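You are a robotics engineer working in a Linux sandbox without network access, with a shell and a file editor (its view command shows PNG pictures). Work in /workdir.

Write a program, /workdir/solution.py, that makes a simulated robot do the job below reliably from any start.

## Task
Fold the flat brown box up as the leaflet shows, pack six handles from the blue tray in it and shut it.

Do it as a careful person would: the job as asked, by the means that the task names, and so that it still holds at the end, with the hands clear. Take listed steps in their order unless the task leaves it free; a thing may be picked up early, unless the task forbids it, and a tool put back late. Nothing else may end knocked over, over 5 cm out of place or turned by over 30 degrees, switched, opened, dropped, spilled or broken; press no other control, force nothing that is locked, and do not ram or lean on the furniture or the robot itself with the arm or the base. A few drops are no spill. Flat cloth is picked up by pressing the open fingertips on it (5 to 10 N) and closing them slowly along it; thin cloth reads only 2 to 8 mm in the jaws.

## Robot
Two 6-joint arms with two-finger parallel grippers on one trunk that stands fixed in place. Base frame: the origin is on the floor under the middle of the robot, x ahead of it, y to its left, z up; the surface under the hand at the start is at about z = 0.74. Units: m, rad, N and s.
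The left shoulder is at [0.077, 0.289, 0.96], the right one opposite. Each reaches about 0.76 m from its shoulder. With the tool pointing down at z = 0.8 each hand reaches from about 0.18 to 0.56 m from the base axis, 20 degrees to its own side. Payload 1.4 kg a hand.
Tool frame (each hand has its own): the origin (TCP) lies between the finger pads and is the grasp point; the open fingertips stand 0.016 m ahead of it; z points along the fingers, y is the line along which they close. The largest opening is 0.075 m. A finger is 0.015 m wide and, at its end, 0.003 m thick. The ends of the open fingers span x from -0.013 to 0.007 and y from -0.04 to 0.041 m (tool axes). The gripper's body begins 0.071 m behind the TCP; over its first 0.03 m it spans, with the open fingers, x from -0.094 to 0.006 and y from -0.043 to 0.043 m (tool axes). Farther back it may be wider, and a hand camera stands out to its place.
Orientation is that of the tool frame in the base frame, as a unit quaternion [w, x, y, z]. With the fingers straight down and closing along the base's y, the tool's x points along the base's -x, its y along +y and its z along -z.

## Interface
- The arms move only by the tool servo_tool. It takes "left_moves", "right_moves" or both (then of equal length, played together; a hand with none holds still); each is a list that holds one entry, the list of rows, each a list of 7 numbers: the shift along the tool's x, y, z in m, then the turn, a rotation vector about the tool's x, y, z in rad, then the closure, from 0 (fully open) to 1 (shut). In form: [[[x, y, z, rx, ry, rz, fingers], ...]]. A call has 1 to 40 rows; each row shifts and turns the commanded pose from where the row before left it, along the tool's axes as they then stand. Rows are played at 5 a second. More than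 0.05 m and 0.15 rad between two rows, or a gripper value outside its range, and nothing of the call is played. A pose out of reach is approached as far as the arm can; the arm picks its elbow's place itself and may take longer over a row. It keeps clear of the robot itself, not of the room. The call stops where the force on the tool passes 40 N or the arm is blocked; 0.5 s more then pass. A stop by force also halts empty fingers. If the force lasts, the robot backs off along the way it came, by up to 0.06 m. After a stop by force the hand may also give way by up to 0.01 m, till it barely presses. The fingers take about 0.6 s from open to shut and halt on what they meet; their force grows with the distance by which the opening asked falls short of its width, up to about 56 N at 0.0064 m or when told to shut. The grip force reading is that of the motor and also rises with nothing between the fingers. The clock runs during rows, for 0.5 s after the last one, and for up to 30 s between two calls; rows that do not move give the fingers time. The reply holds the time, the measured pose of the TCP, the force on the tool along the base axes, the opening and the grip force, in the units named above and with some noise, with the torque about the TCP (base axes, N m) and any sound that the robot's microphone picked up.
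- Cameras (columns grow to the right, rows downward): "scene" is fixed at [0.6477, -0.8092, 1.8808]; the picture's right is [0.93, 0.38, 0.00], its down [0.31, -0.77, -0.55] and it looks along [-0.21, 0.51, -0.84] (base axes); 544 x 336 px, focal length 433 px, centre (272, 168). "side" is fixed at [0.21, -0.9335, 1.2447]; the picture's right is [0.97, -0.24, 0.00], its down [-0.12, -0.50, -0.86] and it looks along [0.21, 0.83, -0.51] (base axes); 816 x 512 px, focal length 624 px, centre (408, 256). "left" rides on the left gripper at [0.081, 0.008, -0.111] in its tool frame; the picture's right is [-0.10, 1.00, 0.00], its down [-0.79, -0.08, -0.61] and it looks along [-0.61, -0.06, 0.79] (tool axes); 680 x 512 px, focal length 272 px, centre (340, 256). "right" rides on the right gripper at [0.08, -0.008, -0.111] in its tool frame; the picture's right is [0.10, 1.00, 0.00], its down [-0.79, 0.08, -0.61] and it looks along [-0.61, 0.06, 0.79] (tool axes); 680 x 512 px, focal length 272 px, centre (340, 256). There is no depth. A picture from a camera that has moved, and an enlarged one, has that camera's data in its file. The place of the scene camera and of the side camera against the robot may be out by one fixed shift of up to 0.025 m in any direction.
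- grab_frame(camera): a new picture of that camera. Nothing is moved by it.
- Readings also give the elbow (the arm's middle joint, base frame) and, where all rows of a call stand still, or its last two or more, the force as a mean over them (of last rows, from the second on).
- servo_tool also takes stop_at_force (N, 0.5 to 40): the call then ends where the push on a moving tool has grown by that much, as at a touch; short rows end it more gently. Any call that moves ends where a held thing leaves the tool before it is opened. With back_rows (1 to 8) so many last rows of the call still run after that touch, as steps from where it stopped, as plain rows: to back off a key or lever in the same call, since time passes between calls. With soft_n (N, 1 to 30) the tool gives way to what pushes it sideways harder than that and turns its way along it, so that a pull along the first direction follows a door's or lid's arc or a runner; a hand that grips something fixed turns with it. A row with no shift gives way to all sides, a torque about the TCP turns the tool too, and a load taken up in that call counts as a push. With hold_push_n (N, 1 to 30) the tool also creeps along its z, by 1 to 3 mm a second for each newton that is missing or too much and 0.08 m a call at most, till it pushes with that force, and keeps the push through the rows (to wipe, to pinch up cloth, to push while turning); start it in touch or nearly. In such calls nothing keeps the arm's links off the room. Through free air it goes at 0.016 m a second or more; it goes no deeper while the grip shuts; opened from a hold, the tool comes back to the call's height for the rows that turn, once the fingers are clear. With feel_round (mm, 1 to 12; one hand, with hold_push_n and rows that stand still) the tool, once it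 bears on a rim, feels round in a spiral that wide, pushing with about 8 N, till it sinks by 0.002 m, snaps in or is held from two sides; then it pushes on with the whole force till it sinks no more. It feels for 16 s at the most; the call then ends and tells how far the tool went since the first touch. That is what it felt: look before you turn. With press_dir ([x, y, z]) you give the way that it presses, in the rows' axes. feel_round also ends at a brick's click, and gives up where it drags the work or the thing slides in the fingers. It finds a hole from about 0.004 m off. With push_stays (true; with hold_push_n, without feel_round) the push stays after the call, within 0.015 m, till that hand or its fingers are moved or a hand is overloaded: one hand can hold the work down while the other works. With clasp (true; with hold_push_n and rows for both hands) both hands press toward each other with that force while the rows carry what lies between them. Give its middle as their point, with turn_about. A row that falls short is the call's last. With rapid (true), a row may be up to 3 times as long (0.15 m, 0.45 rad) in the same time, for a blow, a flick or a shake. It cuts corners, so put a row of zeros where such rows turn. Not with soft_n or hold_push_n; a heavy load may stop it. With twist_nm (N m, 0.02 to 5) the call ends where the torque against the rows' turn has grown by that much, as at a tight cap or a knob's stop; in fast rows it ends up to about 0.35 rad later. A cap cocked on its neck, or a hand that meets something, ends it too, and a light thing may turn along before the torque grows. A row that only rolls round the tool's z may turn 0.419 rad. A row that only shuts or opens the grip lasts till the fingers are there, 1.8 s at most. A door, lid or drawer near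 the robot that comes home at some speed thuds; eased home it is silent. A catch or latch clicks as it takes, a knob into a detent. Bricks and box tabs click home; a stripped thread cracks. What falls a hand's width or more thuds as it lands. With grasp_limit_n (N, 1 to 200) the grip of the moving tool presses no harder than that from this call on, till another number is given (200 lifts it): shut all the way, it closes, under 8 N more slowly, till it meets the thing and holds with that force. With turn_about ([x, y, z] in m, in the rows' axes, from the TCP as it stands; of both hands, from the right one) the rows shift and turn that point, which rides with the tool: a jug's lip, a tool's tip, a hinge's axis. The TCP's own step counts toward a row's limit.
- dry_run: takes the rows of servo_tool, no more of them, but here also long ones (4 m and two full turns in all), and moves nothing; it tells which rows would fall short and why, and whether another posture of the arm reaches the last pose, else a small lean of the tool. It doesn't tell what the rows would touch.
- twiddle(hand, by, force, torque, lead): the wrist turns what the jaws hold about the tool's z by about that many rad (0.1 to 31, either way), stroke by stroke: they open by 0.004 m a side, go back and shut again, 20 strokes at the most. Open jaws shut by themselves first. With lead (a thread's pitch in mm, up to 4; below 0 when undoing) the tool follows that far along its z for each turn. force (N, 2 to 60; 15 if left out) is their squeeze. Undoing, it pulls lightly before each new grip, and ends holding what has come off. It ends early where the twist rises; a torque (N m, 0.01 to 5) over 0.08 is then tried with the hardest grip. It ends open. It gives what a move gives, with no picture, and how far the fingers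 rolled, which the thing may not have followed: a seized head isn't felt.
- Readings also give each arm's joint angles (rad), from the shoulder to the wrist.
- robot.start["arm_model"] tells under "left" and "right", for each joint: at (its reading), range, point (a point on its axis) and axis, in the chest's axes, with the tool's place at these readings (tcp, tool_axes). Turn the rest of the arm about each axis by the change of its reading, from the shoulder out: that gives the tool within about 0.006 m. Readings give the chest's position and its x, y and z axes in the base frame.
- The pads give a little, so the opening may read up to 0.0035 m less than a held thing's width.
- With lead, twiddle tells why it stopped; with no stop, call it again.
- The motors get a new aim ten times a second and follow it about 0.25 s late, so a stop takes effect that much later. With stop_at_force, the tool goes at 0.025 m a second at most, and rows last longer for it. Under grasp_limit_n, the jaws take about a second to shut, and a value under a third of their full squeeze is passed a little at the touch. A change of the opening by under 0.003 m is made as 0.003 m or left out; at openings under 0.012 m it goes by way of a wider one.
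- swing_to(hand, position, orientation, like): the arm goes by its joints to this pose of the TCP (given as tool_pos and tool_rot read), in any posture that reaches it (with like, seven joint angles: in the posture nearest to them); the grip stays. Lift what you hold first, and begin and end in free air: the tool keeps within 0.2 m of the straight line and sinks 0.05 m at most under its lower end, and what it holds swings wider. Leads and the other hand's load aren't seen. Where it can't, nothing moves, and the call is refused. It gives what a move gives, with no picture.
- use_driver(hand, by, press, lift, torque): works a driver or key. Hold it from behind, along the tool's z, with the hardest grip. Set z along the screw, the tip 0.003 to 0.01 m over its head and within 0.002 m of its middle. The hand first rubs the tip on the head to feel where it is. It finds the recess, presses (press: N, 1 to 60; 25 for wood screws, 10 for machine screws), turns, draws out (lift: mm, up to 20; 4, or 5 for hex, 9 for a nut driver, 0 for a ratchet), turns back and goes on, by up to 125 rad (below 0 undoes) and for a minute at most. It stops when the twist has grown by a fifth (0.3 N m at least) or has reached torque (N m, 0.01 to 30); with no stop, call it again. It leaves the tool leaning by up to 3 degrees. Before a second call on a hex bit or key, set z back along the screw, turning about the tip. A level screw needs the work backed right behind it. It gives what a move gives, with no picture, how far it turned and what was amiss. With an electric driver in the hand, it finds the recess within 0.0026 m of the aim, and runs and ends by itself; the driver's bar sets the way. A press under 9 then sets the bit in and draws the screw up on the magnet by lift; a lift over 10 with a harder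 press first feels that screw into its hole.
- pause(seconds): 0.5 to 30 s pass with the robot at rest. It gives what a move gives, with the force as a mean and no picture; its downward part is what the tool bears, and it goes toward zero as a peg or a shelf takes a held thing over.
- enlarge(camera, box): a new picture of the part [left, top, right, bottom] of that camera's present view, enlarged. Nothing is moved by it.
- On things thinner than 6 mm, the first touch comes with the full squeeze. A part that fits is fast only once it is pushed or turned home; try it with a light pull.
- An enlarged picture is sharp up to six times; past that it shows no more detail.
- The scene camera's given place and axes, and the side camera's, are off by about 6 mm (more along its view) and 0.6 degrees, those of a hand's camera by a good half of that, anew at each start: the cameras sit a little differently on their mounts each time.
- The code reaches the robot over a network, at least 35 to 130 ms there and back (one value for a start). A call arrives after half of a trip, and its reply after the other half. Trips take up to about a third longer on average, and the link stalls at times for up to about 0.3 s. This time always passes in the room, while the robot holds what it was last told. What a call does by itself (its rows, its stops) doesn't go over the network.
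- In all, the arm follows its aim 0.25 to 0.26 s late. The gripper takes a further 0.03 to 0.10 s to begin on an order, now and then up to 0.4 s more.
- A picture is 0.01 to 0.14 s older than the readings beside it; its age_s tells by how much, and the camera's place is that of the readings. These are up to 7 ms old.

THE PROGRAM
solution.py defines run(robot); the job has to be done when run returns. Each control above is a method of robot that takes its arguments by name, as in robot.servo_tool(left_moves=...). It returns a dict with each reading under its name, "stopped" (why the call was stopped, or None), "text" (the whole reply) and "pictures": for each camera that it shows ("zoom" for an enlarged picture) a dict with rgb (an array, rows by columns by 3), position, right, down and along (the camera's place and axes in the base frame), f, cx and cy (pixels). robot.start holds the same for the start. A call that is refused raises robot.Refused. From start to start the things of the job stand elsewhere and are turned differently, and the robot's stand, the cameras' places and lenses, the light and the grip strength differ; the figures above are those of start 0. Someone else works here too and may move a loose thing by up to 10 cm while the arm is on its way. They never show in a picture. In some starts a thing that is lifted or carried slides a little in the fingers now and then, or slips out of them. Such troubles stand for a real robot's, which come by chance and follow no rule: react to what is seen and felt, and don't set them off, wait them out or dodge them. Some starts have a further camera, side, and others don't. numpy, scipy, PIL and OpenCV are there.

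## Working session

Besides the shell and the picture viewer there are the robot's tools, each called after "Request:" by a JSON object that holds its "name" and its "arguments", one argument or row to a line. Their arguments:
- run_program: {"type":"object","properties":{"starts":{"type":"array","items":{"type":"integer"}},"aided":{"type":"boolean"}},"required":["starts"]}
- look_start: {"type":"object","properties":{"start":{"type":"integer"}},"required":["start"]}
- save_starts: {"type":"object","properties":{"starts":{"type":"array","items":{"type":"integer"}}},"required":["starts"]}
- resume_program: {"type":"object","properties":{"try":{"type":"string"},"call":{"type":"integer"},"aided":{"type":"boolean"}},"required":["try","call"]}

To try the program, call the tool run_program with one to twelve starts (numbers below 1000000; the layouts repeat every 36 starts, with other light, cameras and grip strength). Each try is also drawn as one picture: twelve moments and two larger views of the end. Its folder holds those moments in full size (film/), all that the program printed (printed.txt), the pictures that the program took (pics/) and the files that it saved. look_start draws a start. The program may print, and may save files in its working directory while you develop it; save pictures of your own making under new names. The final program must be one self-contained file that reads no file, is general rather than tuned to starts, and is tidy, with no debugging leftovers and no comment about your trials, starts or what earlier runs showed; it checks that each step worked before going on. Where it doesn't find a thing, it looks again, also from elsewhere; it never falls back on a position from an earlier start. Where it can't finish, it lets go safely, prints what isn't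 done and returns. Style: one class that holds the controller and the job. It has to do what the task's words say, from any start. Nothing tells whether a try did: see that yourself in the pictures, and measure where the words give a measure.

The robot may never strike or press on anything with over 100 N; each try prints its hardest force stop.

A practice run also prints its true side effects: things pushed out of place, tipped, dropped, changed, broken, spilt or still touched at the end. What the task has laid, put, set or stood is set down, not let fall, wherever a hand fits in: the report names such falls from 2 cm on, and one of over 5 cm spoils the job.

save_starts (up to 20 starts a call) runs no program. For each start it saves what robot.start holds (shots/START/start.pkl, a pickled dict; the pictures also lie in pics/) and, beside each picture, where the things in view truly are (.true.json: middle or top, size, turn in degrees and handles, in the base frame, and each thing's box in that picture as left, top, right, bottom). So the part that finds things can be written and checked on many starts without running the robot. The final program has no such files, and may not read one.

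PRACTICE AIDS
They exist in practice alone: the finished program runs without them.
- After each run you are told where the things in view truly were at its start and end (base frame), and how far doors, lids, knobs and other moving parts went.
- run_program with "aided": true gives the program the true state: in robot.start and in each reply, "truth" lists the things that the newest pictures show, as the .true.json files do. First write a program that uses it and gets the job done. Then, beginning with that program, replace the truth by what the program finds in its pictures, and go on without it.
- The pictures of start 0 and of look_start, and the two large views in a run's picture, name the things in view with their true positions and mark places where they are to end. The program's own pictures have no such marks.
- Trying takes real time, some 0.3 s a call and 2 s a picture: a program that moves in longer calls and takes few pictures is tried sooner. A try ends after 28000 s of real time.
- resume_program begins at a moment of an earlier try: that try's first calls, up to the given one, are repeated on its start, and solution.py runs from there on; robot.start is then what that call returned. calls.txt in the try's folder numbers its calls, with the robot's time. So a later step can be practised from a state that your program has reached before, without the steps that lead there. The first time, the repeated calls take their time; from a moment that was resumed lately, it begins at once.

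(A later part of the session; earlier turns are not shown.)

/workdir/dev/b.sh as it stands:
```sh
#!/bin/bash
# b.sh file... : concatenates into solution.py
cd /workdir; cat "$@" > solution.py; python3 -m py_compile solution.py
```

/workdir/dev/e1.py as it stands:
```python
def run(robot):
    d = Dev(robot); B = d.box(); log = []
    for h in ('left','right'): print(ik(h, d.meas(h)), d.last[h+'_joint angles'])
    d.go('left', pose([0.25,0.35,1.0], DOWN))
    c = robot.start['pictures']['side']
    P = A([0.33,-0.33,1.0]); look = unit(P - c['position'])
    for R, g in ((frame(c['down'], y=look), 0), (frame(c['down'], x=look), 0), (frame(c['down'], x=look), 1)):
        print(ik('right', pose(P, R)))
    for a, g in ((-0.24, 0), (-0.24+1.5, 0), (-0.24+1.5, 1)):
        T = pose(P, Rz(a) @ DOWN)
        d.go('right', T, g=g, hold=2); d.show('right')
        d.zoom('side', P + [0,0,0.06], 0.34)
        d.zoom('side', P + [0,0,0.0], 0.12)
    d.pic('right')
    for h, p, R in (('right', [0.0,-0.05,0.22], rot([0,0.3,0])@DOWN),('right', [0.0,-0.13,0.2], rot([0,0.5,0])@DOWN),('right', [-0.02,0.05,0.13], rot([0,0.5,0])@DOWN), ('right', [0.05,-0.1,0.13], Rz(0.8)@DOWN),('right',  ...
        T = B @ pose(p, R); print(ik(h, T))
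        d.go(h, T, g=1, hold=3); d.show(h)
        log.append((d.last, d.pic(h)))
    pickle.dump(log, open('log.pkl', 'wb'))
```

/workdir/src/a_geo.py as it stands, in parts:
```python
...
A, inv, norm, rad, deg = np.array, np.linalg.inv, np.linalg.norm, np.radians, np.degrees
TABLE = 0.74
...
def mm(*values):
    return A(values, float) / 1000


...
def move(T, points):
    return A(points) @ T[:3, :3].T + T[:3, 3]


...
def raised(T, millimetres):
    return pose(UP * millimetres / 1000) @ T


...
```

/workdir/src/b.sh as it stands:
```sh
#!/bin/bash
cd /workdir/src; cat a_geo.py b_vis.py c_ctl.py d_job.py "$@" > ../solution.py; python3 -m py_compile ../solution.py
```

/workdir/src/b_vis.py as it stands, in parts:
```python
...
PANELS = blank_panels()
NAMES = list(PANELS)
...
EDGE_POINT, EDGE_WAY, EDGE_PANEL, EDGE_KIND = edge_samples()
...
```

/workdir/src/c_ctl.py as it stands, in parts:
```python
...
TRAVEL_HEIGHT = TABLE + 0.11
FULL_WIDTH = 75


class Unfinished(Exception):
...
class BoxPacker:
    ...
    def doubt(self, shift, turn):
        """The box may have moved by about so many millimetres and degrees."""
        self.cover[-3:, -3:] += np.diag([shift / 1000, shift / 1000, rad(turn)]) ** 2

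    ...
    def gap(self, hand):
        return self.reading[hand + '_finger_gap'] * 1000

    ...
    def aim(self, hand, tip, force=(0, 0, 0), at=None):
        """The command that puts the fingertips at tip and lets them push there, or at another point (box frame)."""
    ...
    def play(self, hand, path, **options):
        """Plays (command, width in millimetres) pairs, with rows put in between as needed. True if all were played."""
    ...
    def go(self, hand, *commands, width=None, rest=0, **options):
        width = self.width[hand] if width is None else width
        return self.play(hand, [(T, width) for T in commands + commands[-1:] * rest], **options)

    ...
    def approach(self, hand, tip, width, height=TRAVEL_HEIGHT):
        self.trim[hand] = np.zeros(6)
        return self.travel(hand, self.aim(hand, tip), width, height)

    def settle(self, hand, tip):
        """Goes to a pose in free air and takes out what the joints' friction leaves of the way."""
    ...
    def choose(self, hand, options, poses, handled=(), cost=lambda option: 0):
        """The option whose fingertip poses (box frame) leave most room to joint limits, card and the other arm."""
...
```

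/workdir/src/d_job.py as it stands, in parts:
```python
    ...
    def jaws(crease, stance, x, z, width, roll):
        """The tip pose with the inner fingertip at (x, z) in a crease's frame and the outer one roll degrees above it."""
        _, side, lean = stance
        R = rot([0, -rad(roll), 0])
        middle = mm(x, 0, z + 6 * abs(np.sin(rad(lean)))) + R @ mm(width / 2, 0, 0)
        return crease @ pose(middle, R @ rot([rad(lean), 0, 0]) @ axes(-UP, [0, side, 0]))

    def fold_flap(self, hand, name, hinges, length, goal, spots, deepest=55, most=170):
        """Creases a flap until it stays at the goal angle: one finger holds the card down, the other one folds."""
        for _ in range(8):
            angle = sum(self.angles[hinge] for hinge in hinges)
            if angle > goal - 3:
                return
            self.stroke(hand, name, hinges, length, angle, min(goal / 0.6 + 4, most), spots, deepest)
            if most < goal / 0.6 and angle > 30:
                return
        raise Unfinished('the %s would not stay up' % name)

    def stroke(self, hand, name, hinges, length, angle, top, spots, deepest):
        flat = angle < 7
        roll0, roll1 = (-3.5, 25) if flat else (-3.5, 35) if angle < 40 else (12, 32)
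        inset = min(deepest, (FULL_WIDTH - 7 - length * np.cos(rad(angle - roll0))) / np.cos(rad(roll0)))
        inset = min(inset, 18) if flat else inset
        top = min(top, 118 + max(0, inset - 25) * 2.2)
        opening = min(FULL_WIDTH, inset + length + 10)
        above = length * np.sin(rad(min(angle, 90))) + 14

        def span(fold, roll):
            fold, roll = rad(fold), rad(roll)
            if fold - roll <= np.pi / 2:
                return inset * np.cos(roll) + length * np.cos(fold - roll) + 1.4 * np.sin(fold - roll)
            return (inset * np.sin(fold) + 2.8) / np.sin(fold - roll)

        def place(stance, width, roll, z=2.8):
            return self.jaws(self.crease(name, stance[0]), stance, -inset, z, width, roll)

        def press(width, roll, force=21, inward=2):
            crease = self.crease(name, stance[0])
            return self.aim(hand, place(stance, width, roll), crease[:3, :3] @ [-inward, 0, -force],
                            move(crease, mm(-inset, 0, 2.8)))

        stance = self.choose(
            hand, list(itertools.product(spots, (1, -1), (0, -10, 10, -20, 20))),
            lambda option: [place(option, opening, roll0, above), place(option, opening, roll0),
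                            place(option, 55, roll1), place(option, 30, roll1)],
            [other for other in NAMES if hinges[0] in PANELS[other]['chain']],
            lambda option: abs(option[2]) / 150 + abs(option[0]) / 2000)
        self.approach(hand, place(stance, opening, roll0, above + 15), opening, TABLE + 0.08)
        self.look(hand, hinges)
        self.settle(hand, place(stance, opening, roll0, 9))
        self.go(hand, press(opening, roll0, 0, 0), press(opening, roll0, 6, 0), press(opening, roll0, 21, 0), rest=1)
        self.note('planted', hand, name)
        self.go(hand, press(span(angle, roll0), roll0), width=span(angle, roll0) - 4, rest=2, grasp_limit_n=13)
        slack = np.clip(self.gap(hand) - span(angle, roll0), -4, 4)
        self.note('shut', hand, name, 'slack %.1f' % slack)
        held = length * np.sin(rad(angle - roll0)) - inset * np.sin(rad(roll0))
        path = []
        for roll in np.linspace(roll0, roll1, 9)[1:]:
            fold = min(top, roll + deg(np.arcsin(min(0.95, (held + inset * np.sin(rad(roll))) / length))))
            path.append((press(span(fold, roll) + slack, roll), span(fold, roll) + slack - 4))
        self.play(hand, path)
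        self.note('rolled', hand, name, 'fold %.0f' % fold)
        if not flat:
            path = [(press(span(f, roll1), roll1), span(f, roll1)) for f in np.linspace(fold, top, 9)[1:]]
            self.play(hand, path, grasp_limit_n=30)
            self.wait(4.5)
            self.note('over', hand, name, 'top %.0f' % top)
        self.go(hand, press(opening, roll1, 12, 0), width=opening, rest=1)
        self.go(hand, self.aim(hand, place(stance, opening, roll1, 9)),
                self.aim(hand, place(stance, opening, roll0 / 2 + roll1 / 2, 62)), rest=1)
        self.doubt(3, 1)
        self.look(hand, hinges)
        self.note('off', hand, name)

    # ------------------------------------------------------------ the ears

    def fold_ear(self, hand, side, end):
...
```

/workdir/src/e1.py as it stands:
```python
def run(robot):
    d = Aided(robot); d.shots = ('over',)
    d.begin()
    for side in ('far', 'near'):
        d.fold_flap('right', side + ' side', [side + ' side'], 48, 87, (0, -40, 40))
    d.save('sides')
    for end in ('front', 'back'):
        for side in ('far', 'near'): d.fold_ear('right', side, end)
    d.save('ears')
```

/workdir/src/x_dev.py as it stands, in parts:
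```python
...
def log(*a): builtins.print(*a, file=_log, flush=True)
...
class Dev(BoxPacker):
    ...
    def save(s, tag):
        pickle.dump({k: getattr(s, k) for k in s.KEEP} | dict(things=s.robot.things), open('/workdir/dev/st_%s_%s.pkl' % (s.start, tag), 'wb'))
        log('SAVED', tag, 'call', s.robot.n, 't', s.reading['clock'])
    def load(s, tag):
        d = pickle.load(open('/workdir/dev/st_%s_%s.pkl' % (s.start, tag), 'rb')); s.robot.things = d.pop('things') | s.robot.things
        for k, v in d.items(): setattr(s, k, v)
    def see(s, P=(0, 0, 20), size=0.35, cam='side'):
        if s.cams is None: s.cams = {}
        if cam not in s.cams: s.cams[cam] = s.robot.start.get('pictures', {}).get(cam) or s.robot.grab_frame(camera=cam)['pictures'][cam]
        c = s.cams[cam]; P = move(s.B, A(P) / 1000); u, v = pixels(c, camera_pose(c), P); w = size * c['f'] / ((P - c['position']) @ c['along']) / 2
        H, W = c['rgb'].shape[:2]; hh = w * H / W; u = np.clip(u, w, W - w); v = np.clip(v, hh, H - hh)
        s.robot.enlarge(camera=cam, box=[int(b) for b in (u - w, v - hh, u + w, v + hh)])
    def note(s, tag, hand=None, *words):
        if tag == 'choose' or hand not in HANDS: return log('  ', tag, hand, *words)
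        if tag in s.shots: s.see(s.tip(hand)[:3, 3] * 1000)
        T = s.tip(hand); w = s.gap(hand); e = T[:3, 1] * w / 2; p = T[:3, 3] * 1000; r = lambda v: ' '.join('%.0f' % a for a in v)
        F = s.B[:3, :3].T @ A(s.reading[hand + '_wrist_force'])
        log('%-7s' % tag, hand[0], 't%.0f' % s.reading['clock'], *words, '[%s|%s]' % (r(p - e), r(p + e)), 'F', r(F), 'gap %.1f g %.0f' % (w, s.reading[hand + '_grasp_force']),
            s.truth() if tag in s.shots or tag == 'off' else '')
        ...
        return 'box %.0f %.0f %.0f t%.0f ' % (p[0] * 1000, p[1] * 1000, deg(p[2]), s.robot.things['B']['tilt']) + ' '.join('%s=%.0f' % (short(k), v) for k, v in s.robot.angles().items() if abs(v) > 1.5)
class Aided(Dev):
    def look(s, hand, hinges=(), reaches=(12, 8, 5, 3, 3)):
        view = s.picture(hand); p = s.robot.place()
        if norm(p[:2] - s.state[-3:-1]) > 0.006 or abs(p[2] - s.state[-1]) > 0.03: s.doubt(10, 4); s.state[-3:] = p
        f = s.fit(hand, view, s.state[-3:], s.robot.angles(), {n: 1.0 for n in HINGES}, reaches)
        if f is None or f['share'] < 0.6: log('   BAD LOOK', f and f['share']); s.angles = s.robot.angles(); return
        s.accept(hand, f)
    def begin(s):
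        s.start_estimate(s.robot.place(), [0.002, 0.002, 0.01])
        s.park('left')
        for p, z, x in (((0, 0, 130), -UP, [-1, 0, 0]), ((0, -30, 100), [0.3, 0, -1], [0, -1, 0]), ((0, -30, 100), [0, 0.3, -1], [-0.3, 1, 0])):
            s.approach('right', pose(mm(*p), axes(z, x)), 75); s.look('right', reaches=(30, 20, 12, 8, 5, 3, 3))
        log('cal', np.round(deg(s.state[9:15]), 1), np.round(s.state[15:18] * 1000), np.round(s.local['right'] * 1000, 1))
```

```bash
cd /workdir/src && python3 - <<'E'
s=open('d_job.py').read()
a=s.index('    def stroke('); b=s.index('    # ------------------------------------------------------------ the ears')
new='''    def stroke(self, hand, name, hinges, length, angle, top, spots, deepest):
        flat = angle < 7
        roll0, roll1 = (-2, 26) if flat else (-2, 35) if angle < 45 else (10, 32)
        inset = min(deepest, (FULL_WIDTH - 6 - length * np.cos(rad(angle - roll0))) / np.cos(rad(roll0)))
        inset = min(inset, 18) if flat else inset
        top = min(top, 116 + max(0, inset - 25) * 2)
        above = length * np.sin(rad(min(angle, 90))) + 12

        def span(fold, roll):
            """The opening at which the outer finger holds the flap at this angle."""
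            fold, roll = rad(fold), rad(roll)
            if fold - roll <= np.pi / 2:
                return inset * np.cos(roll) + length * np.cos(fold - roll) + 1.4 * np.sin(fold - roll)
            return (inset * np.sin(fold) + 2.8) / np.sin(fold - roll)

        def place(stance, width, roll, z=2.8):
            return self.jaws(self.crease(name, stance[0]), stance, -inset, z, width, roll)

        def press(width, roll, force=21, squeeze=0):
            crease = self.crease(name, stance[0])
            return self.aim(hand, place(stance, width, roll), crease[:3, :3] @ [-force / 14, 0, -force],
                            move(crease, mm(-inset, 0, 2.8))), width - squeeze

        opening = min(FULL_WIDTH, span(angle, roll0) + 6)
        stance = self.choose(
            hand, list(itertools.product(spots, (1, -1), (0, -10, 10, -20, 20))),
            lambda option: [place(option, opening, roll0, above), place(option, opening, roll0),
                            place(option, 55, roll1), place(option, 30, roll1)],
            [other for other in NAMES if hinges[0] in PANELS[other]['chain']],
            lambda option: abs(option[2]) / 150 + abs(option[0]) / 2000)
        self.approach(hand, place(stance, opening, roll0, above + 15), opening, TABLE + 0.08)
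        self.look(hand, hinges)
        self.settle(hand, place(stance, opening, roll0, 9))
        self.play(hand, [(self.aim(hand, place(stance, opening, roll0, -4)), opening)] * 2
                  + [press(opening, roll0, force) for force in (10, 21, 21)])
        self.note('planted', hand, name)
        self.play(hand, [press(span(angle, roll0), roll0, squeeze=4)] * 3, grasp_limit_n=12)
        slack = np.clip(self.gap(hand) - span(angle, roll0), -4, 4)
        self.note('shut', hand, name, 'slack %.1f' % slack)
        held = length * np.sin(rad(angle - roll0)) - inset * np.sin(rad(roll0))
        carried = lambda roll: min(top, roll + deg(np.arcsin(min(0.9, (held + inset * np.sin(rad(roll))) / length))))
        lift = lambda a, b, count: [press(span(carried(roll), roll) + slack, roll, squeeze=3)
                                    for roll in np.linspace(a, b, count + 1)[1:]]
        if flat:
            path = lift(roll0, roll1, 9)
            self.play(hand, path + path[-1:] * 2 + [press(opening, roll, 16) for roll in (20, 14)])
        else:
            self.play(hand, lift(roll0, 18, 6))
            self.note('rolled', hand, name)
            path = lift(18, roll1, 4) + [press(span(fold, roll1), roll1) for fold in np.linspace(carried(roll1), top, 8)[1:]]
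            widths = np.linspace(path[-1][1], opening, 7)[1:]
            self.play(hand, path + path[-1:] * 20 + [press(width, roll) for width, roll in zip(widths, np.linspace(roll1, 14, 6))],
                      grasp_limit_n=30)
        self.note('over', hand, name, 'top %.0f' % top)
        self.lift_off(hand, 58)
        self.doubt(3, 1)
        self.look(hand, hinges)
        self.note('off', hand, name)

    def lift_off(self, hand, height):
        """Takes a pressing hand straight up from where it really is."""
        tip = self.tip(hand)
        self.go(hand, self.aim(hand, raised(tip, 6)), self.aim(hand, raised(tip, height)), rest=1)

'''
open('d_job.py','w').write(s[:a]+new+s[b:])
s=open('x_dev.py').read()
s=s.replace("class Aided(Dev):","""def guard(f):
    def run(robot):
        try: f(robot)
        except Unfinished as e: log('UNFINISHED', e)
    return run
class Aided(Dev):""")
open('x_dev.py','w').write(s)
E
sed -i 's/^def run/@guard\ndef run/; s/d.shots = .*//' e1.py; ./b.sh x_dev.py e1.py
```

```text
(no output)
```

Request:
{"name": "run_program", "arguments": {
  "starts": [5],
  "aided": true
}}

```text
start 5: the program ran to its end; ended at 166 s after 84 calls; force stops 0; side effects: none; picture: runs/028_start5/film.png
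truly, at the start (base frame, m): flat brown box middle [0.43, -0.17, 0.741], turned 180.0 degrees; handle middle [0.514, 0.126, 0.757], turned -80.0 degrees; flat brown box inside top [0.43, -0.172, 0.743], turned 180.0 degrees; handle middle [0.333, 0.162, 0.757], turned -74.0 degrees; handle middle [0.499, 0.197, 0.757], turned -70.0 degrees; handle middle [0.416, 0.179, 0.757], turned -81.0 degrees; handle middle [0.431, 0.109, 0.757], turned -73.0 degrees; handle middle [0.348, 0.091, 0.757], turned -84.0 degrees; flat brown box right front ear middle [0.32, -0.067, 0.741], turned to -0.0 degrees (shut 90.0, open 0.0); flat brown box right side middle [0.319, -0.17, 0.741], turned to 0.0 degrees (shut 90.0, open 0.0); flat brown box front wall middle [0.43, -0.069, 0.741], turned to -0.0 degrees (shut 90.0, open 0.0); flat brown box wall top middle [0.43, -0.042, 0.741], turned to -0.0 degrees (shut 90.0, open 0.0); flat brown box inner wall middle [0.43, -0.015, 0.741], turned to 0.0 degrees (shut 90.0, open 0.0); flat brown box right back ear middle [0.319, -0.27, 0.741], turned to 0.0 degrees (shut 90.0, open 0.0); flat brown box back wall middle [0.43, -0.271, 0.741], turned to -0.0 degrees (shut 90.0, open 0.0); flat brown box left front ear middle [0.541, -0.068, 0.741], turned to -0.0 degrees (shut 90.0, open 0.0)
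truly, at the end (base frame, m): flat brown box middle [0.373, -0.182, 0.741], turned -180.0 degrees; handle middle [0.514, 0.126, 0.757], turned -80.0 degrees; flat brown box inside top [0.373, -0.183, 0.743], turned -180.0 degrees; handle middle [0.333, 0.162, 0.757], turned -74.0 degrees; handle middle [0.499, 0.197, 0.757], turned -70.0 degrees; handle middle [0.416, 0.179, 0.757], turned -81.0 degrees; handle middle [0.431, 0.109, 0.757], turned -73.0 degrees; handle middle [0.348, 0.091, 0.757], turned -84.0 degrees; flat brown box left side middle [0.463, -0.181, 0.765], turned to 81.7 degrees (shut 90.0, open 0.0); flat brown box left back ear middle [0.464, -0.281, 0.765], turned to -0.3 degrees (shut 90.0, open 0.0); flat brown box left front ear middle [0.463, -0.079, 0.765], turned to -0.3 degrees (shut 90.0, open 0.0); flat brown box back wall middle [0.374, -0.283, 0.742], turned to 0.0 degrees (shut 90.0, open 0.0); flat brown box front wall middle [0.373, -0.081, 0.742], turned to 0.1 degrees (shut 90.0, open 0.0); flat brown box wall top middle [0.373, -0.054, 0.742], turned to -0.1 degrees (shut 90.0, open 0.0); flat brown box inner wall middle [0.373, -0.027, 0.742], turned to -0.1 degrees (shut 90.0, open 0.0); flat brown box right side middle [0.263, -0.182, 0.742], turned to 0.3 degrees (shut 90.0, open 0.0)
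truly, parts that move: flat brown box right front ear turns from 90 (shut) to 0 (open) degrees: -0 at the start, -0 to -0 on the way, -0 at the end; flat brown box right side turns from 90 (shut) to 0 (open) degrees: 0 at the start, 0 to 0.3 on the way, 0.3 at the end; flat brown box front wall turns from 90 (shut) to 0 (open) degrees: -0 at the start, -0 to 0.5 on the way, 0.1 at the end; flat brown box wall top turns from 90 (shut) to 0 (open) degrees: -0 at the start, -0.1 to -0 on the way, -0.1 at the end; flat brown box inner wall turns from 90 (shut) to 0 (open) degrees: 0 at the start, -0.1 to 0 on the way, -0.1 at the end; flat brown box right back ear turns from 90 (shut) to 0 (open) degrees: 0 at the start, 0 to 0 on the way, 0 at the end; flat brown box back wall turns from 90 (shut) to 0 (open) degrees: -0 at the start, -0 to 0.2 on the way, 0 at the end; flat brown box left front ear turns from 90 (shut) to 0 (open) degrees: -0 at the start, -1.3 to -0 on the way, -0.3 at the end
```

```bash
cd /workdir; cat runs/028_start5/log.txt
```

```text
cal [-0.  -1.6  2.1 -1.6  0.4 -0.3] [ 1.  0. -0.] [ 0.4 -0.3  0.2  1.3 -2.6  0.4]
   choose right (0, 1, 0) room 0.28 free 341
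planted r t23 far side [68 -1 -2|140 -2 -4] F 2 -0 19 gap 72.0 g 0 
shut    r t24 far side slack -2.0 [69 -1 -1|133 -1 -4] F 3 0 20 gap 64.0 g 8 
over    r t28 far side top 116 [66 -3 -1|136 -4 16] F -1 -0 16 gap 71.6 g 0 
off     r t29 far side [67 -1 55|137 -2 71] F 0 -0 -0 gap 72.0 g 0 box 430 -170 0 t0 fs=12
   choose right (0, 1, 0) room 0.29 free 338
planted r t36 far side [65 -2 -2|140 -2 -4] F 0 0 20 gap 75.2 g 0 
shut    r t38 far side slack -2.9 [65 -1 -2|131 -1 -4] F 1 1 20 gap 66.4 g 5 
rolled  r t40 far side [59 -2 -3|118 -1 14] F 3 -0 19 gap 60.8 g 7 
over    r t48 far side top 116 [66 -5 -1|138 -5 17] F -1 -1 19 gap 74.4 g 0 
off     r t49 far side [80 -2 55|153 -4 73] F -1 -1 0 gap 74.8 g 0 box 416 -172 0 t0 fs=24
   choose right (0, 1, 0) room 0.29 free 337
planted r t58 far side [61 -1 -1|136 -1 -3] F 1 -0 20 gap 74.8 g 0 
shut    r t59 far side slack -2.8 [61 -1 -1|128 -1 -3] F 1 0 19 gap 66.8 g 6 
rolled  r t61 far side [57 -2 -2|113 -2 15] F 3 -1 22 gap 58.8 g 0 
over    r t69 far side top 117 [61 -4 -1|133 -5 17] F 1 -1 19 gap 74.4 g 0 
off     r t71 far side [80 -2 52|153 -3 70] F 0 1 -1 gap 75.2 g 0 box 396 -176 0 t0 fs=25
   choose right (0, 1, 0) room 0.29 free 336
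planted r t78 far side [61 -2 -0|135 -2 -3] F 3 1 20 gap 74.8 g 0 
shut    r t79 far side slack -2.4 [61 -2 -0|128 -2 -3] F 2 1 20 gap 67.2 g 9 
rolled  r t81 far side [55 -2 -1|111 -1 16] F 3 -1 19 gap 58.8 g 4 
over    r t89 far side top 118 [59 -6 -0|131 -6 17] F 0 0 20 gap 74.4 g 0 
off     r t91 far side [78 -3 55|151 -4 72] F 1 0 0 gap 75.2 g 0 box 375 -179 1 t0 fs=38
   choose right (0, 1, 0) room 0.28 free 336
planted r t97 far side [54 -2 0|129 -2 -2] F 1 1 20 gap 74.8 g 0 
shut    r t98 far side slack -3.5 [54 -2 0|121 -1 -2] F 1 0 19 gap 66.4 g 3 
rolled  r t100 far side [48 -2 -1|96 -1 13] F 4 -1 20 gap 49.6 g 0 
over    r t108 far side top 131 [52 -4 0|124 -4 18] F 0 -1 21 gap 74.0 g 0 
off     r t110 far side [51 -2 56|123 -2 74] F -0 -0 -0 gap 74.8 g 0 box 375 -180 1 t0 fs=68
   choose right (0, 1, 0) room 0.27 free 320
planted r t116 far side [38 -2 0|112 -2 13] F 1 1 20 gap 74.4 g 0 
shut    r t117 far side slack -3.0 [39 -3 0|105 -2 11] F 2 1 20 gap 67.2 g 0 
rolled  r t118 far side [37 -2 -0|93 -1 16] F 3 -0 19 gap 58.4 g 0 
over    r t127 far side top 149 [41 -2 0|113 -2 19] F 1 -0 21 gap 74.4 g 0 
off     r t128 far side [38 -2 55|111 -2 74] F -1 0 -0 gap 75.2 g 0 box 376 -180 0 t0 fs=78
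   choose right (0, 1, 0) room 0.27 free 319
planted r t134 far side [31 -1 1|104 -0 14] F 2 -0 19 gap 74.4 g 0 
shut    r t135 far side slack -2.7 [30 -1 0|96 -1 11] F 2 -1 21 gap 67.6 g 0 
rolled  r t137 far side [28 -1 -0|93 -1 19] F 2 -0 21 gap 67.6 g 0 
over    r t145 far side top 149 [32 -3 1|104 -3 18] F 1 1 20 gap 74.4 g 0 
off     r t147 far side [28 -2 57|101 -3 74] F -1 0 -0 gap 75.2 g 0 box 376 -181 0 t0 fs=81
   choose right (0, 1, 0) room 0.27 free 319
planted r t153 far side [27 -2 0|100 -1 12] F 3 0 21 gap 74.4 g 0 
shut    r t155 far side slack -2.7 [27 -2 0|94 -1 11] F 2 1 21 gap 67.6 g 0 
rolled  r t156 far side [26 -1 -0|93 -1 20] F 2 -1 23 gap 70.0 g 0 
over    r t164 far side top 149 [28 -3 0|100 -3 18] F 0 -1 22 gap 74.0 g 0 
off     r t166 far side [29 -1 55|102 -2 72] F 4 1 -1 gap 74.4 g 0 box 373 -182 0 t0 fs=82
UNFINISHED the far side would not stay up
```

```bash
cd /workdir/src && python3 - <<'E'
s=open('d_job.py').read()
s=s.replace('''            path = lift(18, roll1, 4) + [press(span(fold, roll1), roll1) for fold in np.linspace(carried(roll1), top, 8)[1:]]
''','''            path = lift(18, roll1, 4)
            if carried(roll1) - roll1 > 48:
                path += [press(span(fold, roll1), roll1, squeeze=2.5) for fold in np.linspace(carried(roll1), top, 8)[1:]]
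''')
s=s.replace("top = min(top, 116 + max(0, inset - 25) * 2)","top = min(top, 120 + max(0, inset - 25) * 2)")
s=s.replace("min(goal / 0.6 + 4, most)","min(goal / 0.6 + 8, most)")
s=s.replace("if angle > goal - 3:","if angle > goal - 5:")
open('d_job.py','w').write(s)
E
./b.sh x_dev.py e1.py
```

```text
(no output)
```

Request:
{"name": "run_program", "arguments": {
  "starts": [5],
  "aided": true
}}

```text
start 5: the program crashed; ended at 231 s after 126 calls; force stops 3, the hardest at 40 N; side effects: none; picture: runs/029_start5/film.png
truly, at the start (base frame, m): flat brown box middle [0.43, -0.17, 0.741], turned 180.0 degrees; handle middle [0.514, 0.126, 0.757], turned -80.0 degrees; flat brown box inside top [0.43, -0.172, 0.743], turned 180.0 degrees; handle middle [0.333, 0.162, 0.757], turned -74.0 degrees; handle middle [0.499, 0.197, 0.757], turned -70.0 degrees; handle middle [0.416, 0.179, 0.757], turned -81.0 degrees; handle middle [0.431, 0.109, 0.757], turned -73.0 degrees; handle middle [0.348, 0.091, 0.757], turned -84.0 degrees; flat brown box right front ear middle [0.32, -0.067, 0.741], turned to -0.0 degrees (shut 90.0, open 0.0); flat brown box right side middle [0.319, -0.17, 0.741], turned to 0.0 degrees (shut 90.0, open 0.0); flat brown box front wall middle [0.43, -0.069, 0.741], turned to -0.0 degrees (shut 90.0, open 0.0); flat brown box wall top middle [0.43, -0.042, 0.741], turned to -0.0 degrees (shut 90.0, open 0.0); flat brown box inner wall middle [0.43, -0.015, 0.741], turned to 0.0 degrees (shut 90.0, open 0.0); flat brown box right back ear middle [0.319, -0.27, 0.741], turned to 0.0 degrees (shut 90.0, open 0.0); flat brown box back wall middle [0.43, -0.271, 0.741], turned to -0.0 degrees (shut 90.0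, open 0.0); flat brown box left front ear middle [0.541, -0.068, 0.741], turned to -0.0 degrees (shut 90.0, open 0.0)
truly, at the end (base frame, m): flat brown box middle [0.39, -0.176, 0.741], turned -177.0 degrees; handle middle [0.514, 0.126, 0.757], turned -80.0 degrees; flat brown box inside top [0.39, -0.178, 0.743], turned -177.0 degrees; handle middle [0.333, 0.162, 0.757], turned -74.0 degrees; handle middle [0.499, 0.197, 0.757], turned -70.0 degrees; handle middle [0.416, 0.179, 0.757], turned -81.0 degrees; handle middle [0.431, 0.109, 0.757], turned -73.0 degrees; handle middle [0.348, 0.091, 0.757], turned -84.0 degrees; flat brown box right side middle [0.3, -0.18, 0.765], turned to 82.8 degrees (shut 90.0, open 0.0); flat brown box right front ear middle [0.296, -0.078, 0.765], turned to 0.4 degrees (shut 90.0, open 0.0); flat brown box right back ear middle [0.305, -0.28, 0.765], turned to 0.5 degrees (shut 90.0, open 0.0); flat brown box front wall middle [0.385, -0.075, 0.742], turned to 0.1 degrees (shut 90.0, open 0.0); flat brown box back wall middle [0.394, -0.277, 0.742], turned to 0.0 degrees (shut 90.0, open 0.0); flat brown box wall top middle [0.384, -0.048, 0.742], turned to -0.0 degrees (shut 90.0, open 0.0); flat brown box left side middle [0.479, -0.172, 0.765], turned to 82.6 degrees (shut 90.0, open 0.0); flat brown box inner wall middle [0.383, -0.021, 0.742], turned to 0.0 degrees (shut 90.0, open 0.0)
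truly, parts that move: flat brown box right front ear turns from 90 (shut) to 0 (open) degrees: -0 at the start, -0 to 0.4 on the way, 0.4 at the end; flat brown box right side turns from 90 (shut) to 0 (open) degrees: 0 at the start, 0 to 87 on the way, 82.8 at the end; flat brown box front wall turns from 90 (shut) to 0 (open) degrees: -0 at the start, -0 to 0.5 on the way, 0.1 at the end; flat brown box wall top turns from 90 (shut) to 0 (open) degrees: -0 at the start, -0.1 to -0 on the way, -0 at the end; flat brown box inner wall turns from 90 (shut) to 0 (open) degrees: 0 at the start, 0 to 0 on the way, 0 at the end; flat brown box right back ear turns from 90 (shut) to 0 (open) degrees: 0 at the start, 0 to 0.5 on the way, 0.5 at the end; flat brown box back wall turns from 90 (shut) to 0 (open) degrees: -0 at the start, -0 to 0.1 on the way, 0 at the end; flat brown box left front ear turns from 90 (shut) to 0 (open) degrees: -0 at the start, -0 to 0.6 on the way, 0.4 at the end
Traceback (most recent call last):
  File "solution.py", line 786, in run
    try: f(robot)
         ~^^^^^^^
  File "solution.py", line 810, in run
    for side in ('far', 'near'): d.fold_ear('right', side, end)
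                                 ~~~~~~~~~~^^^^^^^^^^^^^^^^^^^^
  File "solution.py", line 710, in fold_ear
    lean = self.choose(hand, (0, -12, 12, -24, 24),
  File "solution.py", line 563, in choose
    card = np.vstack([move(panels[name], EDGE_POINT[EDGE_PANEL == k]) for k, name in enumerate(NAMES)
ValueError: need at least one array to concatenate
```

```bash
cd /workdir; cat runs/029_start5/log.txt | grep -v "^planted\|^rolled"
```

```text
cal [ 0.  -1.6  2.1 -1.7  0.4 -0.2] [ 1.  0. -0.] [ 0.4 -0.4  0.2  0.  -2.7  1.3]
   choose right (0, 1, 0) room 0.28 free 341
shut    r t23 far side slack -1.2 [68 -1 -2|133 -1 -4] F 2 1 18 gap 64.8 g 12 
over    r t26 far side top 120 [66 -2 -1|135 -2 16] F -1 -1 15 gap 71.2 g 0 
off     r t28 far side [67 0 56|136 1 73] F -0 0 -0 gap 71.6 g 0 box 431 -170 0 t0 fs=8
   choose right (0, 1, 0) room 0.28 free 339
shut    r t37 far side slack -2.0 [65 -1 -2|132 -1 -5] F 2 1 20 gap 67.2 g 9 
over    r t46 far side top 120 [64 -2 -2|135 -2 16] F 0 0 21 gap 74.0 g 0 
off     r t48 far side [62 -3 52|134 -3 70] F 0 -0 -0 gap 74.4 g 0 box 431 -170 0 t0 fs=30
   choose right (0, 1, 0) room 0.28 free 337
shut    r t56 far side slack -2.5 [59 -1 -1|126 -1 -4] F 2 0 22 gap 67.2 g 10 
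over    r t66 far side top 126 [59 -3 -2|131 -3 17] F 0 -1 20 gap 74.4 g 0 
off     r t68 far side [64 -1 54|137 -2 72] F -0 -0 -1 gap 75.2 g 0 box 427 -171 0 t0 fs=63
   choose right (0, 1, 0) room 0.27 free 330
shut    r t75 far side slack -2.5 [42 -2 -1|108 -1 10] F 1 -1 19 gap 67.6 g 0 
   NOTE 42 stopped in row 8 (right hand): the force on the tool passed its limit at 40 N (the readings are from after the stop); the commanded pose is now the measured one
over    r t79 far side top 152 [59 4 12|87 3 31] F 2 -0 0 gap 34.0 g 1 
off     r t81 far side [50 -3 43|115 -5 80] F -0 -1 -0 gap 74.8 g 0 box 403 -171 2 t0 fs=64
   choose right (0, 1, 0) room 0.29 free 318
shut    r t90 far side slack -2.5 [41 -1 -0|108 -0 10] F 2 -1 20 gap 67.6 g 0 
over    r t100 far side top 153 [45 -2 -0|117 -2 18] F 1 -1 19 gap 74.0 g 0 
off     r t102 far side [44 -1 56|116 -1 74] F -1 -0 -1 gap 74.8 g 0 box 403 -172 2 t0 fs=80
   choose right (0, 1, 0) room 0.29 free 314
shut    r t110 far side slack -2.3 [29 -1 -1|96 0 10] F 3 0 19 gap 68.0 g 0 
   NOTE 63 stopped in row 5 (right hand): the force on the tool passed its limit at 40 N (the readings are from after the stop); the commanded pose is now the measured one
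over    r t114 far side top 153 [44 5 10|94 5 41] F 1 1 0 gap 58.8 g 1 
off     r t115 far side [28 2 48|95 2 82] F 2 1 -2 gap 74.8 g 0 box 396 -175 2 t0 fs=80
   choose right (0, 1, 0) room 0.30 free 316
shut    r t125 far side slack -2.7 [29 -1 -0|95 -0 11] F 1 0 20 gap 67.6 g 0 
over    r t135 far side top 153 [34 -1 0|106 -1 19] F 0 -2 21 gap 74.4 g 0 
off     r t137 far side [30 -1 51|103 -1 69] F 1 0 -2 gap 75.2 g 0 box 396 -175 2 t0 fs=83
   choose right (0, 1, 0) room 0.49 free 80
shut    r t150 near side slack 0.4 [-70 -0 1|-137 -0 -0] F 0 0 19 gap 66.4 g 12 
over    r t153 near side top 120 [-70 1 3|-139 1 20] F 1 1 16 gap 71.2 g 0 
off     r t154 near side [-68 -1 59|-138 -2 76] F -0 -0 -0 gap 72.0 g 0 box 394 -175 3 t0 fs=83 ns=13
   choose right (0, 1, 0) room 0.27 free 52
shut    r t162 near side slack -0.2 [-66 0 2|-135 0 -0] F -1 -0 22 gap 69.2 g 15 
over    r t171 near side top 120 [-68 1 2|-140 1 22] F 0 2 21 gap 74.4 g 0 
off     r t172 near side [-65 0 57|-138 1 76] F -0 -1 -1 gap 74.8 g 0 box 393 -175 3 t0 fs=83 ns=35
   choose right (0, 1, 0) room 0.25 free 50
   NOTE 101 stopped in row 2 (right hand): the force on the tool passed its limit at 40 N (the readings are from after the stop); the commanded pose is now the measured one
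shut    r t181 near side slack -3.0 [-60 1 2|-127 0 0] F -0 0 20 gap 66.8 g 5 
over    r t191 near side top 131 [-60 3 3|-132 3 22] F -0 -1 20 gap 74.4 g 0 
off     r t193 near side [-60 2 59|-133 3 79] F -0 -0 -0 gap 75.2 g 0 box 391 -175 3 t0 fs=83 ns=71
   choose right (0, 1, 0) room 0.28 free 56
shut    r t200 near side slack -2.6 [-40 2 3|-106 2 13] F -1 1 22 gap 67.6 g 0 
over    r t210 near side top 153 [-47 3 3|-118 3 23] F 0 1 21 gap 74.4 g 0 
off     r t212 near side [-47 1 58|-119 2 79] F -2 -2 -1 gap 75.2 g 0 box 390 -175 3 t0 fs=83 ns=80
   choose right (0, 1, 0) room 0.26 free 52
shut    r t220 near side slack -2.7 [-33 2 2|-99 2 14] F -2 1 21 gap 67.6 g 0 
over    r t230 near side top 153 [-39 3 3|-110 3 22] F 1 2 24 gap 73.6 g 0 
off     r t231 near side [-40 1 57|-111 1 77] F 0 1 -3 gap 74.4 g 0 box 390 -176 3 t0 fs=83 ns=83
SAVED sides call 126 t 231.0
```

```bash
cd /workdir/src && cat > e2.py <<'E'
def run(robot):
    d = Aided(robot); d.begin(); h='right'
    cr = d.crease('far side'); st=(0,1,0)
    place = lambda w, r, z=2.8: d.jaws(cr, st, -50, z, w, r)
    def press(w, r, P, k=1/14): return d.aim(h, place(w,r), cr[:3,:3]@[-P*k,0,-P], move(cr, mm(-50,0,2.8))), w
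    for name, nroll, nclose, k in (('roll fast',4,0,1/14),('roll slow',10,0,1/14),('close fast',10,7,1/14),('close slow',10,16,1/14)):
        for P in (21,25,29,33):
            d.approach(h, place(68,10,20), 68, 0.76); d.look(h)
            d.play(h, [(d.aim(h, place(68,10,z)),68) for z in (8,4,0,-4)] + [press(68,10,p) for p in (8,14,P*.8,P)] + [press(68,r,P) for r in (12,14,14)])
            F0 = d.reading['right_wrist_force']
            path = [press(68,r,P) for r in np.linspace(18,32,nroll+1)]
            if nclose: path += [press(w,32,P) for w in np.linspace(68,26,nclose+1)[1:]]
            w = path[-1][1]
            ok = d.play(h, path + path[-1:]*3 + [press(w,r,p) for r,p in zip(np.linspace(32,14,7)[1:], np.linspace(P,12,7)[1:])], grasp_limit_n=30)
            log(name, P, ok, F0, np.round(d.tip(h)[:3,3]*1000)); d.lift_off(h, 20)
            if not ok: break
E
./b.sh x_dev.py e2.py
```

```text
(no output)
```

Request:
{"name": "run_program", "arguments": {
  "starts": [5],
  "aided": true
}}

```text
start 5: the program ran to its end; ended at 191 s after 82 calls; force stops 1, the hardest at 40 N; side effects: none; picture: runs/030_start5/film.png
truly, at the start (base frame, m): flat brown box middle [0.43, -0.17, 0.741], turned 180.0 degrees; handle middle [0.514, 0.126, 0.757], turned -80.0 degrees; flat brown box inside top [0.43, -0.172, 0.743], turned 180.0 degrees; handle middle [0.333, 0.162, 0.757], turned -74.0 degrees; handle middle [0.499, 0.197, 0.757], turned -70.0 degrees; handle middle [0.416, 0.179, 0.757], turned -81.0 degrees; handle middle [0.431, 0.109, 0.757], turned -73.0 degrees; handle middle [0.348, 0.091, 0.757], turned -84.0 degrees; flat brown box right front ear middle [0.32, -0.067, 0.741], turned to -0.0 degrees (shut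 90.0, open 0.0); flat brown box right side middle [0.319, -0.17, 0.741], turned to 0.0 degrees (shut 90.0, open 0.0); flat brown box front wall middle [0.43, -0.069, 0.741], turned to -0.0 degrees (shut 90.0, open 0.0); flat brown box wall top middle [0.43, -0.042, 0.741], turned to -0.0 degrees (shut 90.0, open 0.0); flat brown box inner wall middle [0.43, -0.015, 0.741], turned to 0.0 degrees (shut 90.0, open 0.0); flat brown box right back ear middle [0.319, -0.27, 0.741], turned to 0.0 degrees (shut 90.0, open 0.0); flat brown box back wall middle [0.43, -0.271, 0.741], turned to -0.0 degrees (shut 90.0, open 0.0); flat brown box left front ear middle [0.541, -0.068, 0.741], turned to -0.0 degrees (shut 90.0, open 0.0)
truly, at the end (base frame, m): flat brown box middle [0.436, -0.177, 0.741], turned 179.0 degrees; handle middle [0.514, 0.126, 0.757], turned -80.0 degrees; flat brown box inside top [0.436, -0.179, 0.743], turned 179.0 degrees; handle middle [0.333, 0.162, 0.757], turned -74.0 degrees; handle middle [0.499, 0.197, 0.757], turned -70.0 degrees; handle middle [0.416, 0.179, 0.757], turned -81.0 degrees; handle middle [0.431, 0.109, 0.757], turned -73.0 degrees; handle middle [0.348, 0.091, 0.757], turned -84.0 degrees; flat brown box left side middle [0.547, -0.179, 0.742], turned to 0.1 degrees (shut 90.0, open 0.0); flat brown box back wall middle [0.435, -0.278, 0.742], turned to 0.1 degrees (shut 90.0, open 0.0); flat brown box front wall middle [0.438, -0.076, 0.742], turned to 0.3 degrees (shut 90.0, open 0.0); flat brown box left back ear middle [0.545, -0.279, 0.742], turned to 0.1 degrees (shut 90.0, open 0.0); flat brown box left front ear middle [0.548, -0.076, 0.742], turned to 0.0 degrees (shut 90.0, open 0.0); flat brown box wall top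 middle [0.438, -0.049, 0.742], turned to -0.0 degrees (shut 90.0, open 0.0); flat brown box right side middle [0.326, -0.176, 0.742], turned to 0.1 degrees (shut 90.0, open 0.0); flat brown box inner wall middle [0.438, -0.022, 0.742], turned to -0.0 degrees (shut 90.0, open 0.0)
truly, parts that move: flat brown box right front ear turns from 90 (shut) to 0 (open) degrees: -0 at the start, -0 to -0 on the way, -0 at the end; flat brown box right side turns from 90 (shut) to 0 (open) degrees: 0 at the start, 0 to 0.1 on the way, 0.1 at the end; flat brown box front wall turns from 90 (shut) to 0 (open) degrees: -0 at the start, -0 to 0.4 on the way, 0.3 at the end; flat brown box wall top turns from 90 (shut) to 0 (open) degrees: -0 at the start, -0 to -0 on the way, -0 at the end; flat brown box inner wall turns from 90 (shut) to 0 (open) degrees: 0 at the start, 0 to 0 on the way, -0 at the end; flat brown box right back ear turns from 90 (shut) to 0 (open) degrees: 0 at the start, 0 to 0 on the way, 0 at the end; flat brown box back wall turns from 90 (shut) to 0 (open) degrees: -0 at the start, -0 to 0.1 on the way, 0.1 at the end; flat brown box left front ear turns from 90 (shut) to 0 (open) degrees: -0 at the start, -0 to -0 on the way, 0 at the end
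```

```bash
cd /workdir; cat runs/030_start5/log.txt | cut -c1-130
```

```text
cal [-0.  -1.6  2.1 -1.6  0.4 -0.2] [ 1.  0. -0.] [ 0.3 -0.3  0.2  1.4 -2.3  0.3]
roll fast 21 True [2.6, 0.7, 20.0] [67.  0.  9.]
roll fast 25 True [1.1, 0.2, 23.7] [68. -2.  9.]
roll fast 29 True [4.0, 0.3, 26.4] [68. -2.  9.]
roll fast 33 True [2.6, 1.6, 29.0] [68. -2.  9.]
roll slow 21 True [0.7, 0.2, 19.6] [68. -2.  9.]
roll slow 25 True [3.2, 0.0, 22.8] [68. -2.  9.]
roll slow 29 True [3.8, 0.3, 24.3] [70. -3.  9.]
roll slow 33 True [1.9, 0.8, 29.2] [68. -3.  9.]
close fast 21 True [2.6, 0.1, 20.2] [47. -3.  4.]
close fast 25 True [2.2, 0.4, 22.9] [49. -4.  4.]
close fast 29 True [2.6, 0.4, 25.8] [49. -4.  3.]
close fast 33 True [4.3, 1.2, 29.1] [48. -3.  3.]
close slow 21 True [1.7, -0.6, 21.0] [48. -5.  4.]
close slow 25 True [2.4, 0.7, 23.4] [48. -5.  4.]
   NOTE 81 stopped in row 21 (right hand): the force on the tool passed its limit at 40 N (the readings are from after the stop); 
close slow 29 False [3.0, -0.1, 26.1] [57.  1. 17.]
```

```bash
cd /workdir/src && python3 - <<'E'
s=open('d_job.py').read()
s=s.replace('''[(self.aim(hand, place(stance, opening, roll0, -4)), opening)] * 2
                  + [press(opening, roll0, force) for force in (10, 21, 21)])''','''[(self.aim(hand, place(stance, opening, roll0, z)), opening) for z in (6, 3, 0, -3, -5)]
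                  + [press(opening, roll0, force) for force in (7, 13, PRESS, PRESS)])''')
s=s.replace("force=21,","force=PRESS,").replace("if angle > goal - 5:","if angle > goal - 8:")
open('d_job.py','w').write(s)
s=open('c_ctl.py').read()
s=s.replace("FULL_WIDTH = 75\n","FULL_WIDTH = 75\nPRESS = 19.5\n")
s=s.replace('''        card = np.vstack([move(panels[name], EDGE_POINT[EDGE_PANEL == k]) for k, name in enumerate(NAMES)
                          if name not in handled])''','''        card = np.vstack([move(panels[name], EDGE_POINT[EDGE_PANEL == k]) for k, name in enumerate(NAMES)
                          if name not in handled or name == 'base'])''')
open('c_ctl.py','w').write(s)
E
cat > e2.py <<'E'
@guard
def run(robot):
    d = Aided(robot); d.load('sides'); d.robot.n=126
    for end in ('front', 'back'):
        for side in ('far', 'near'): d.fold_ear('right', side, end)
    d.see(); d.save('ears')
E
./b.sh x_dev.py e2.py
```

```text
(no output)
```

Request:
{"name": "resume_program", "arguments": {
  "try": "029_start5",
  "call": 126,
  "aided": true
}}

```text
start 5: the program ran to its end; ended at 405 s after 77 calls; force stops 3, the hardest at 40 N; side effects: none; picture: runs/031_start5/film.png
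truly, at the start (base frame, m): flat brown box middle [0.43, -0.17, 0.741], turned 180.0 degrees; handle middle [0.514, 0.126, 0.757], turned -80.0 degrees; flat brown box inside top [0.43, -0.172, 0.743], turned 180.0 degrees; handle middle [0.333, 0.162, 0.757], turned -74.0 degrees; handle middle [0.499, 0.197, 0.757], turned -70.0 degrees; handle middle [0.416, 0.179, 0.757], turned -81.0 degrees; handle middle [0.431, 0.109, 0.757], turned -73.0 degrees; handle middle [0.348, 0.091, 0.757], turned -84.0 degrees; flat brown box right front ear middle [0.32, -0.067, 0.741], turned to -0.0 degrees (shut 90.0, open 0.0); flat brown box right side middle [0.319, -0.17, 0.741], turned to 0.0 degrees (shut 90.0, open 0.0); flat brown box front wall middle [0.43, -0.069, 0.741], turned to -0.0 degrees (shut 90.0, open 0.0); flat brown box wall top middle [0.43, -0.042, 0.741], turned to -0.0 degrees (shut 90.0, open 0.0); flat brown box inner wall middle [0.43, -0.015, 0.741], turned to 0.0 degrees (shut 90.0, open 0.0); flat brown box right back ear middle [0.319, -0.27, 0.741], turned to 0.0 degrees (shut 90.0, open 0.0); flat brown box back wall middle [0.43, -0.271, 0.741], turned to -0.0 degrees (shut 90.0, open 0.0); flat brown box left front ear middle [0.541, -0.068, 0.741], turned to -0.0 degrees (shut 90.0, open 0.0)
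truly, at the end (base frame, m): flat brown box middle [0.418, -0.169, 0.741], turned -161.0 degrees; handle middle [0.514, 0.126, 0.757], turned -80.0 degrees; flat brown box inside top [0.419, -0.17, 0.743], turned -161.0 degrees; handle middle [0.333, 0.162, 0.757], turned -74.0 degrees; handle middle [0.499, 0.197, 0.757], turned -70.0 degrees; handle middle [0.416, 0.179, 0.757], turned -81.0 degrees; handle middle [0.431, 0.109, 0.757], turned -73.0 degrees; handle middle [0.348, 0.091, 0.757], turned -84.0 degrees; flat brown box right back ear middle [0.385, -0.262, 0.768], turned to 81.9 degrees (shut 90.0, open 0.0); flat brown box back wall middle [0.452, -0.264, 0.742], turned to 0.0 degrees (shut 90.0, open 0.0); flat brown box right side middle [0.334, -0.198, 0.766], turned to 83.3 degrees (shut 90.0, open 0.0); flat brown box left back ear middle [0.502, -0.217, 0.768], turned to 90.4 degrees (shut 90.0, open 0.0); flat brown box lid middle [0.484, -0.354, 0.742], turned to -0.0 degrees (shut 90.0, open 0.0); flat brown box right lid wing middle [0.39, -0.39, 0.742], turned to 0.1 degrees (shut 90.0, open 0.0); flat brown box right front ear middle [0.337, -0.12, 0.769], turned to 90.8 degrees (shut 90.0, open 0.0); flat brown box left side middle [0.503, -0.139, 0.766], turned to 83.3 degrees (shut 90.0, open 0.0)
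truly, parts that move: flat brown box right front ear turns from 90 (shut) to 0 (open) degrees: -0 at the start, -0.2 to 155.4 on the way, 90.8 at the end; flat brown box right side turns from 90 (shut) to 0 (open) degrees: 0 at the start, 0 to 92 on the way, 83.3 at the end; flat brown box front wall turns from 90 (shut) to 0 (open) degrees: -0 at the start, -0 to 1.1 on the way, 0.8 at the end; flat brown box wall top turns from 90 (shut) to 0 (open) degrees: -0 at the start, -0.1 to -0 on the way, -0 at the end; flat brown box inner wall turns from 90 (shut) to 0 (open) degrees: 0 at the start, 0 to 0 on the way, 0 at the end; flat brown box right back ear turns from 90 (shut) to 0 (open) degrees: 0 at the start, 0 to 146.4 on the way, 81.9 at the end; flat brown box back wall turns from 90 (shut) to 0 (open) degrees: -0 at the start, -0.2 to 0.2 on the way, 0 at the end; flat brown box left front ear turns from 90 (shut) to 0 (open) degrees: -0 at the start, -0 to 147.5 on the way, 87.6 at the end
```

```bash
cd /workdir; cat runs/031_start5/log.txt; tail -2 runs/031_start5/calls.txt | cut -c1-150
```

```text
   choose right 0 room 0.10 free 231
pinch   r t244 far front ear [87 110 22|90 110 22] F -1 -2 0 gap 2.4 g 35 
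over    r t255 far front ear [70 41 21|68 42 21] F -2 0 15 gap 2.4 g 35 
off     r t260 far front ear [51 69 80|56 94 80] F 1 0 -1 gap 25.2 g 0 box 407 -193 15 t0 fs=83 ns=83 ffe=78
   choose right 0 room 0.24 free 291
pinch   r t266 far front ear [52 80 26|52 82 26] F 1 0 2 gap 2.4 g 34 
over    r t277 far front ear [69 42 20|67 43 20] F -1 1 15 gap 2.4 g 35 
off     r t282 far front ear [49 69 80|55 93 80] F 0 1 -1 gap 25.2 g 0 box 424 -206 27 t0 fs=83 ns=83 ffe=78
   choose right 0 room 0.26 free 289
pinch   r t288 far front ear [52 82 29|52 84 29] F 7 -1 1 gap 2.0 g 56 
over    r t299 far front ear [69 41 22|67 42 22] F -1 1 15 gap 2.4 g 36 
off     r t304 far front ear [48 61 81|49 87 81] F -2 -0 -2 gap 25.2 g 0 box 425 -208 29 t0 fs=83 ns=83 ffe=88
   choose right 0 room 0.69 free 268
pinch   r t313 near front ear [-89 111 22|-91 111 22] F -0 1 0 gap 2.4 g 34 
over    r t324 near front ear [-73 35 19|-71 36 19] F 2 2 14 gap 2.4 g 35 
   BAD LOOK 0.4741864982923373
off     r t329 near front ear [-53 60 80|-53 85 80] F 0 0 0 gap 25.2 g 0 box 422 -210 29 t0 fs=83 ns=83 ffe=88 nfe=91
   choose right 0 room 0.12 free 389
pinch   r t340 far back ear [87 -110 19|85 -110 19] F 2 -0 0 gap 2.4 g 35 
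over    r t350 far back ear [66 -37 18|68 -36 18] F -0 0 15 gap 2.4 g 35 
off     r t357 far back ear [55 -98 80|47 -74 80] F -2 0 -1 gap 25.2 g 0 box 436 -178 11 t0 fs=83 ns=83 ffe=88 nfe=91 fbe=72
   choose right -12 room 0.49 free 360
pinch   r t363 far back ear [52 -84 26|51 -82 27] F 0 -0 1 gap 2.4 g 34 
over    r t374 far back ear [68 -36 20|70 -35 20] F 1 0 15 gap 2.4 g 34 
off     r t380 far back ear [47 -85 83|47 -60 83] F -0 0 -1 gap 25.2 g 0 box 435 -176 11 t0 fs=83 ns=83 ffe=88 nfe=91 fbe=90
   choose right 0 room 0.83 free 361
pinch   r t389 near back ear [-90 -111 23|-88 -111 23] F 1 -0 0 gap 2.4 g 34 
over    r t400 near back ear [-69 -35 21|-71 -34 21] F 2 -2 16 gap 2.4 g 37 
off     r t405 near back ear [-52 -90 79|-48 -65 79] F -1 1 0 gap 25.2 g 0 box 418 -169 19 t0 fs=83 ns=83 ffe=88 nfe=91 fbe=90 nbe=82
SAVED ears call 203 t 404.6
202 405.2 s grab_frame
203 405.4 s enlarge
```

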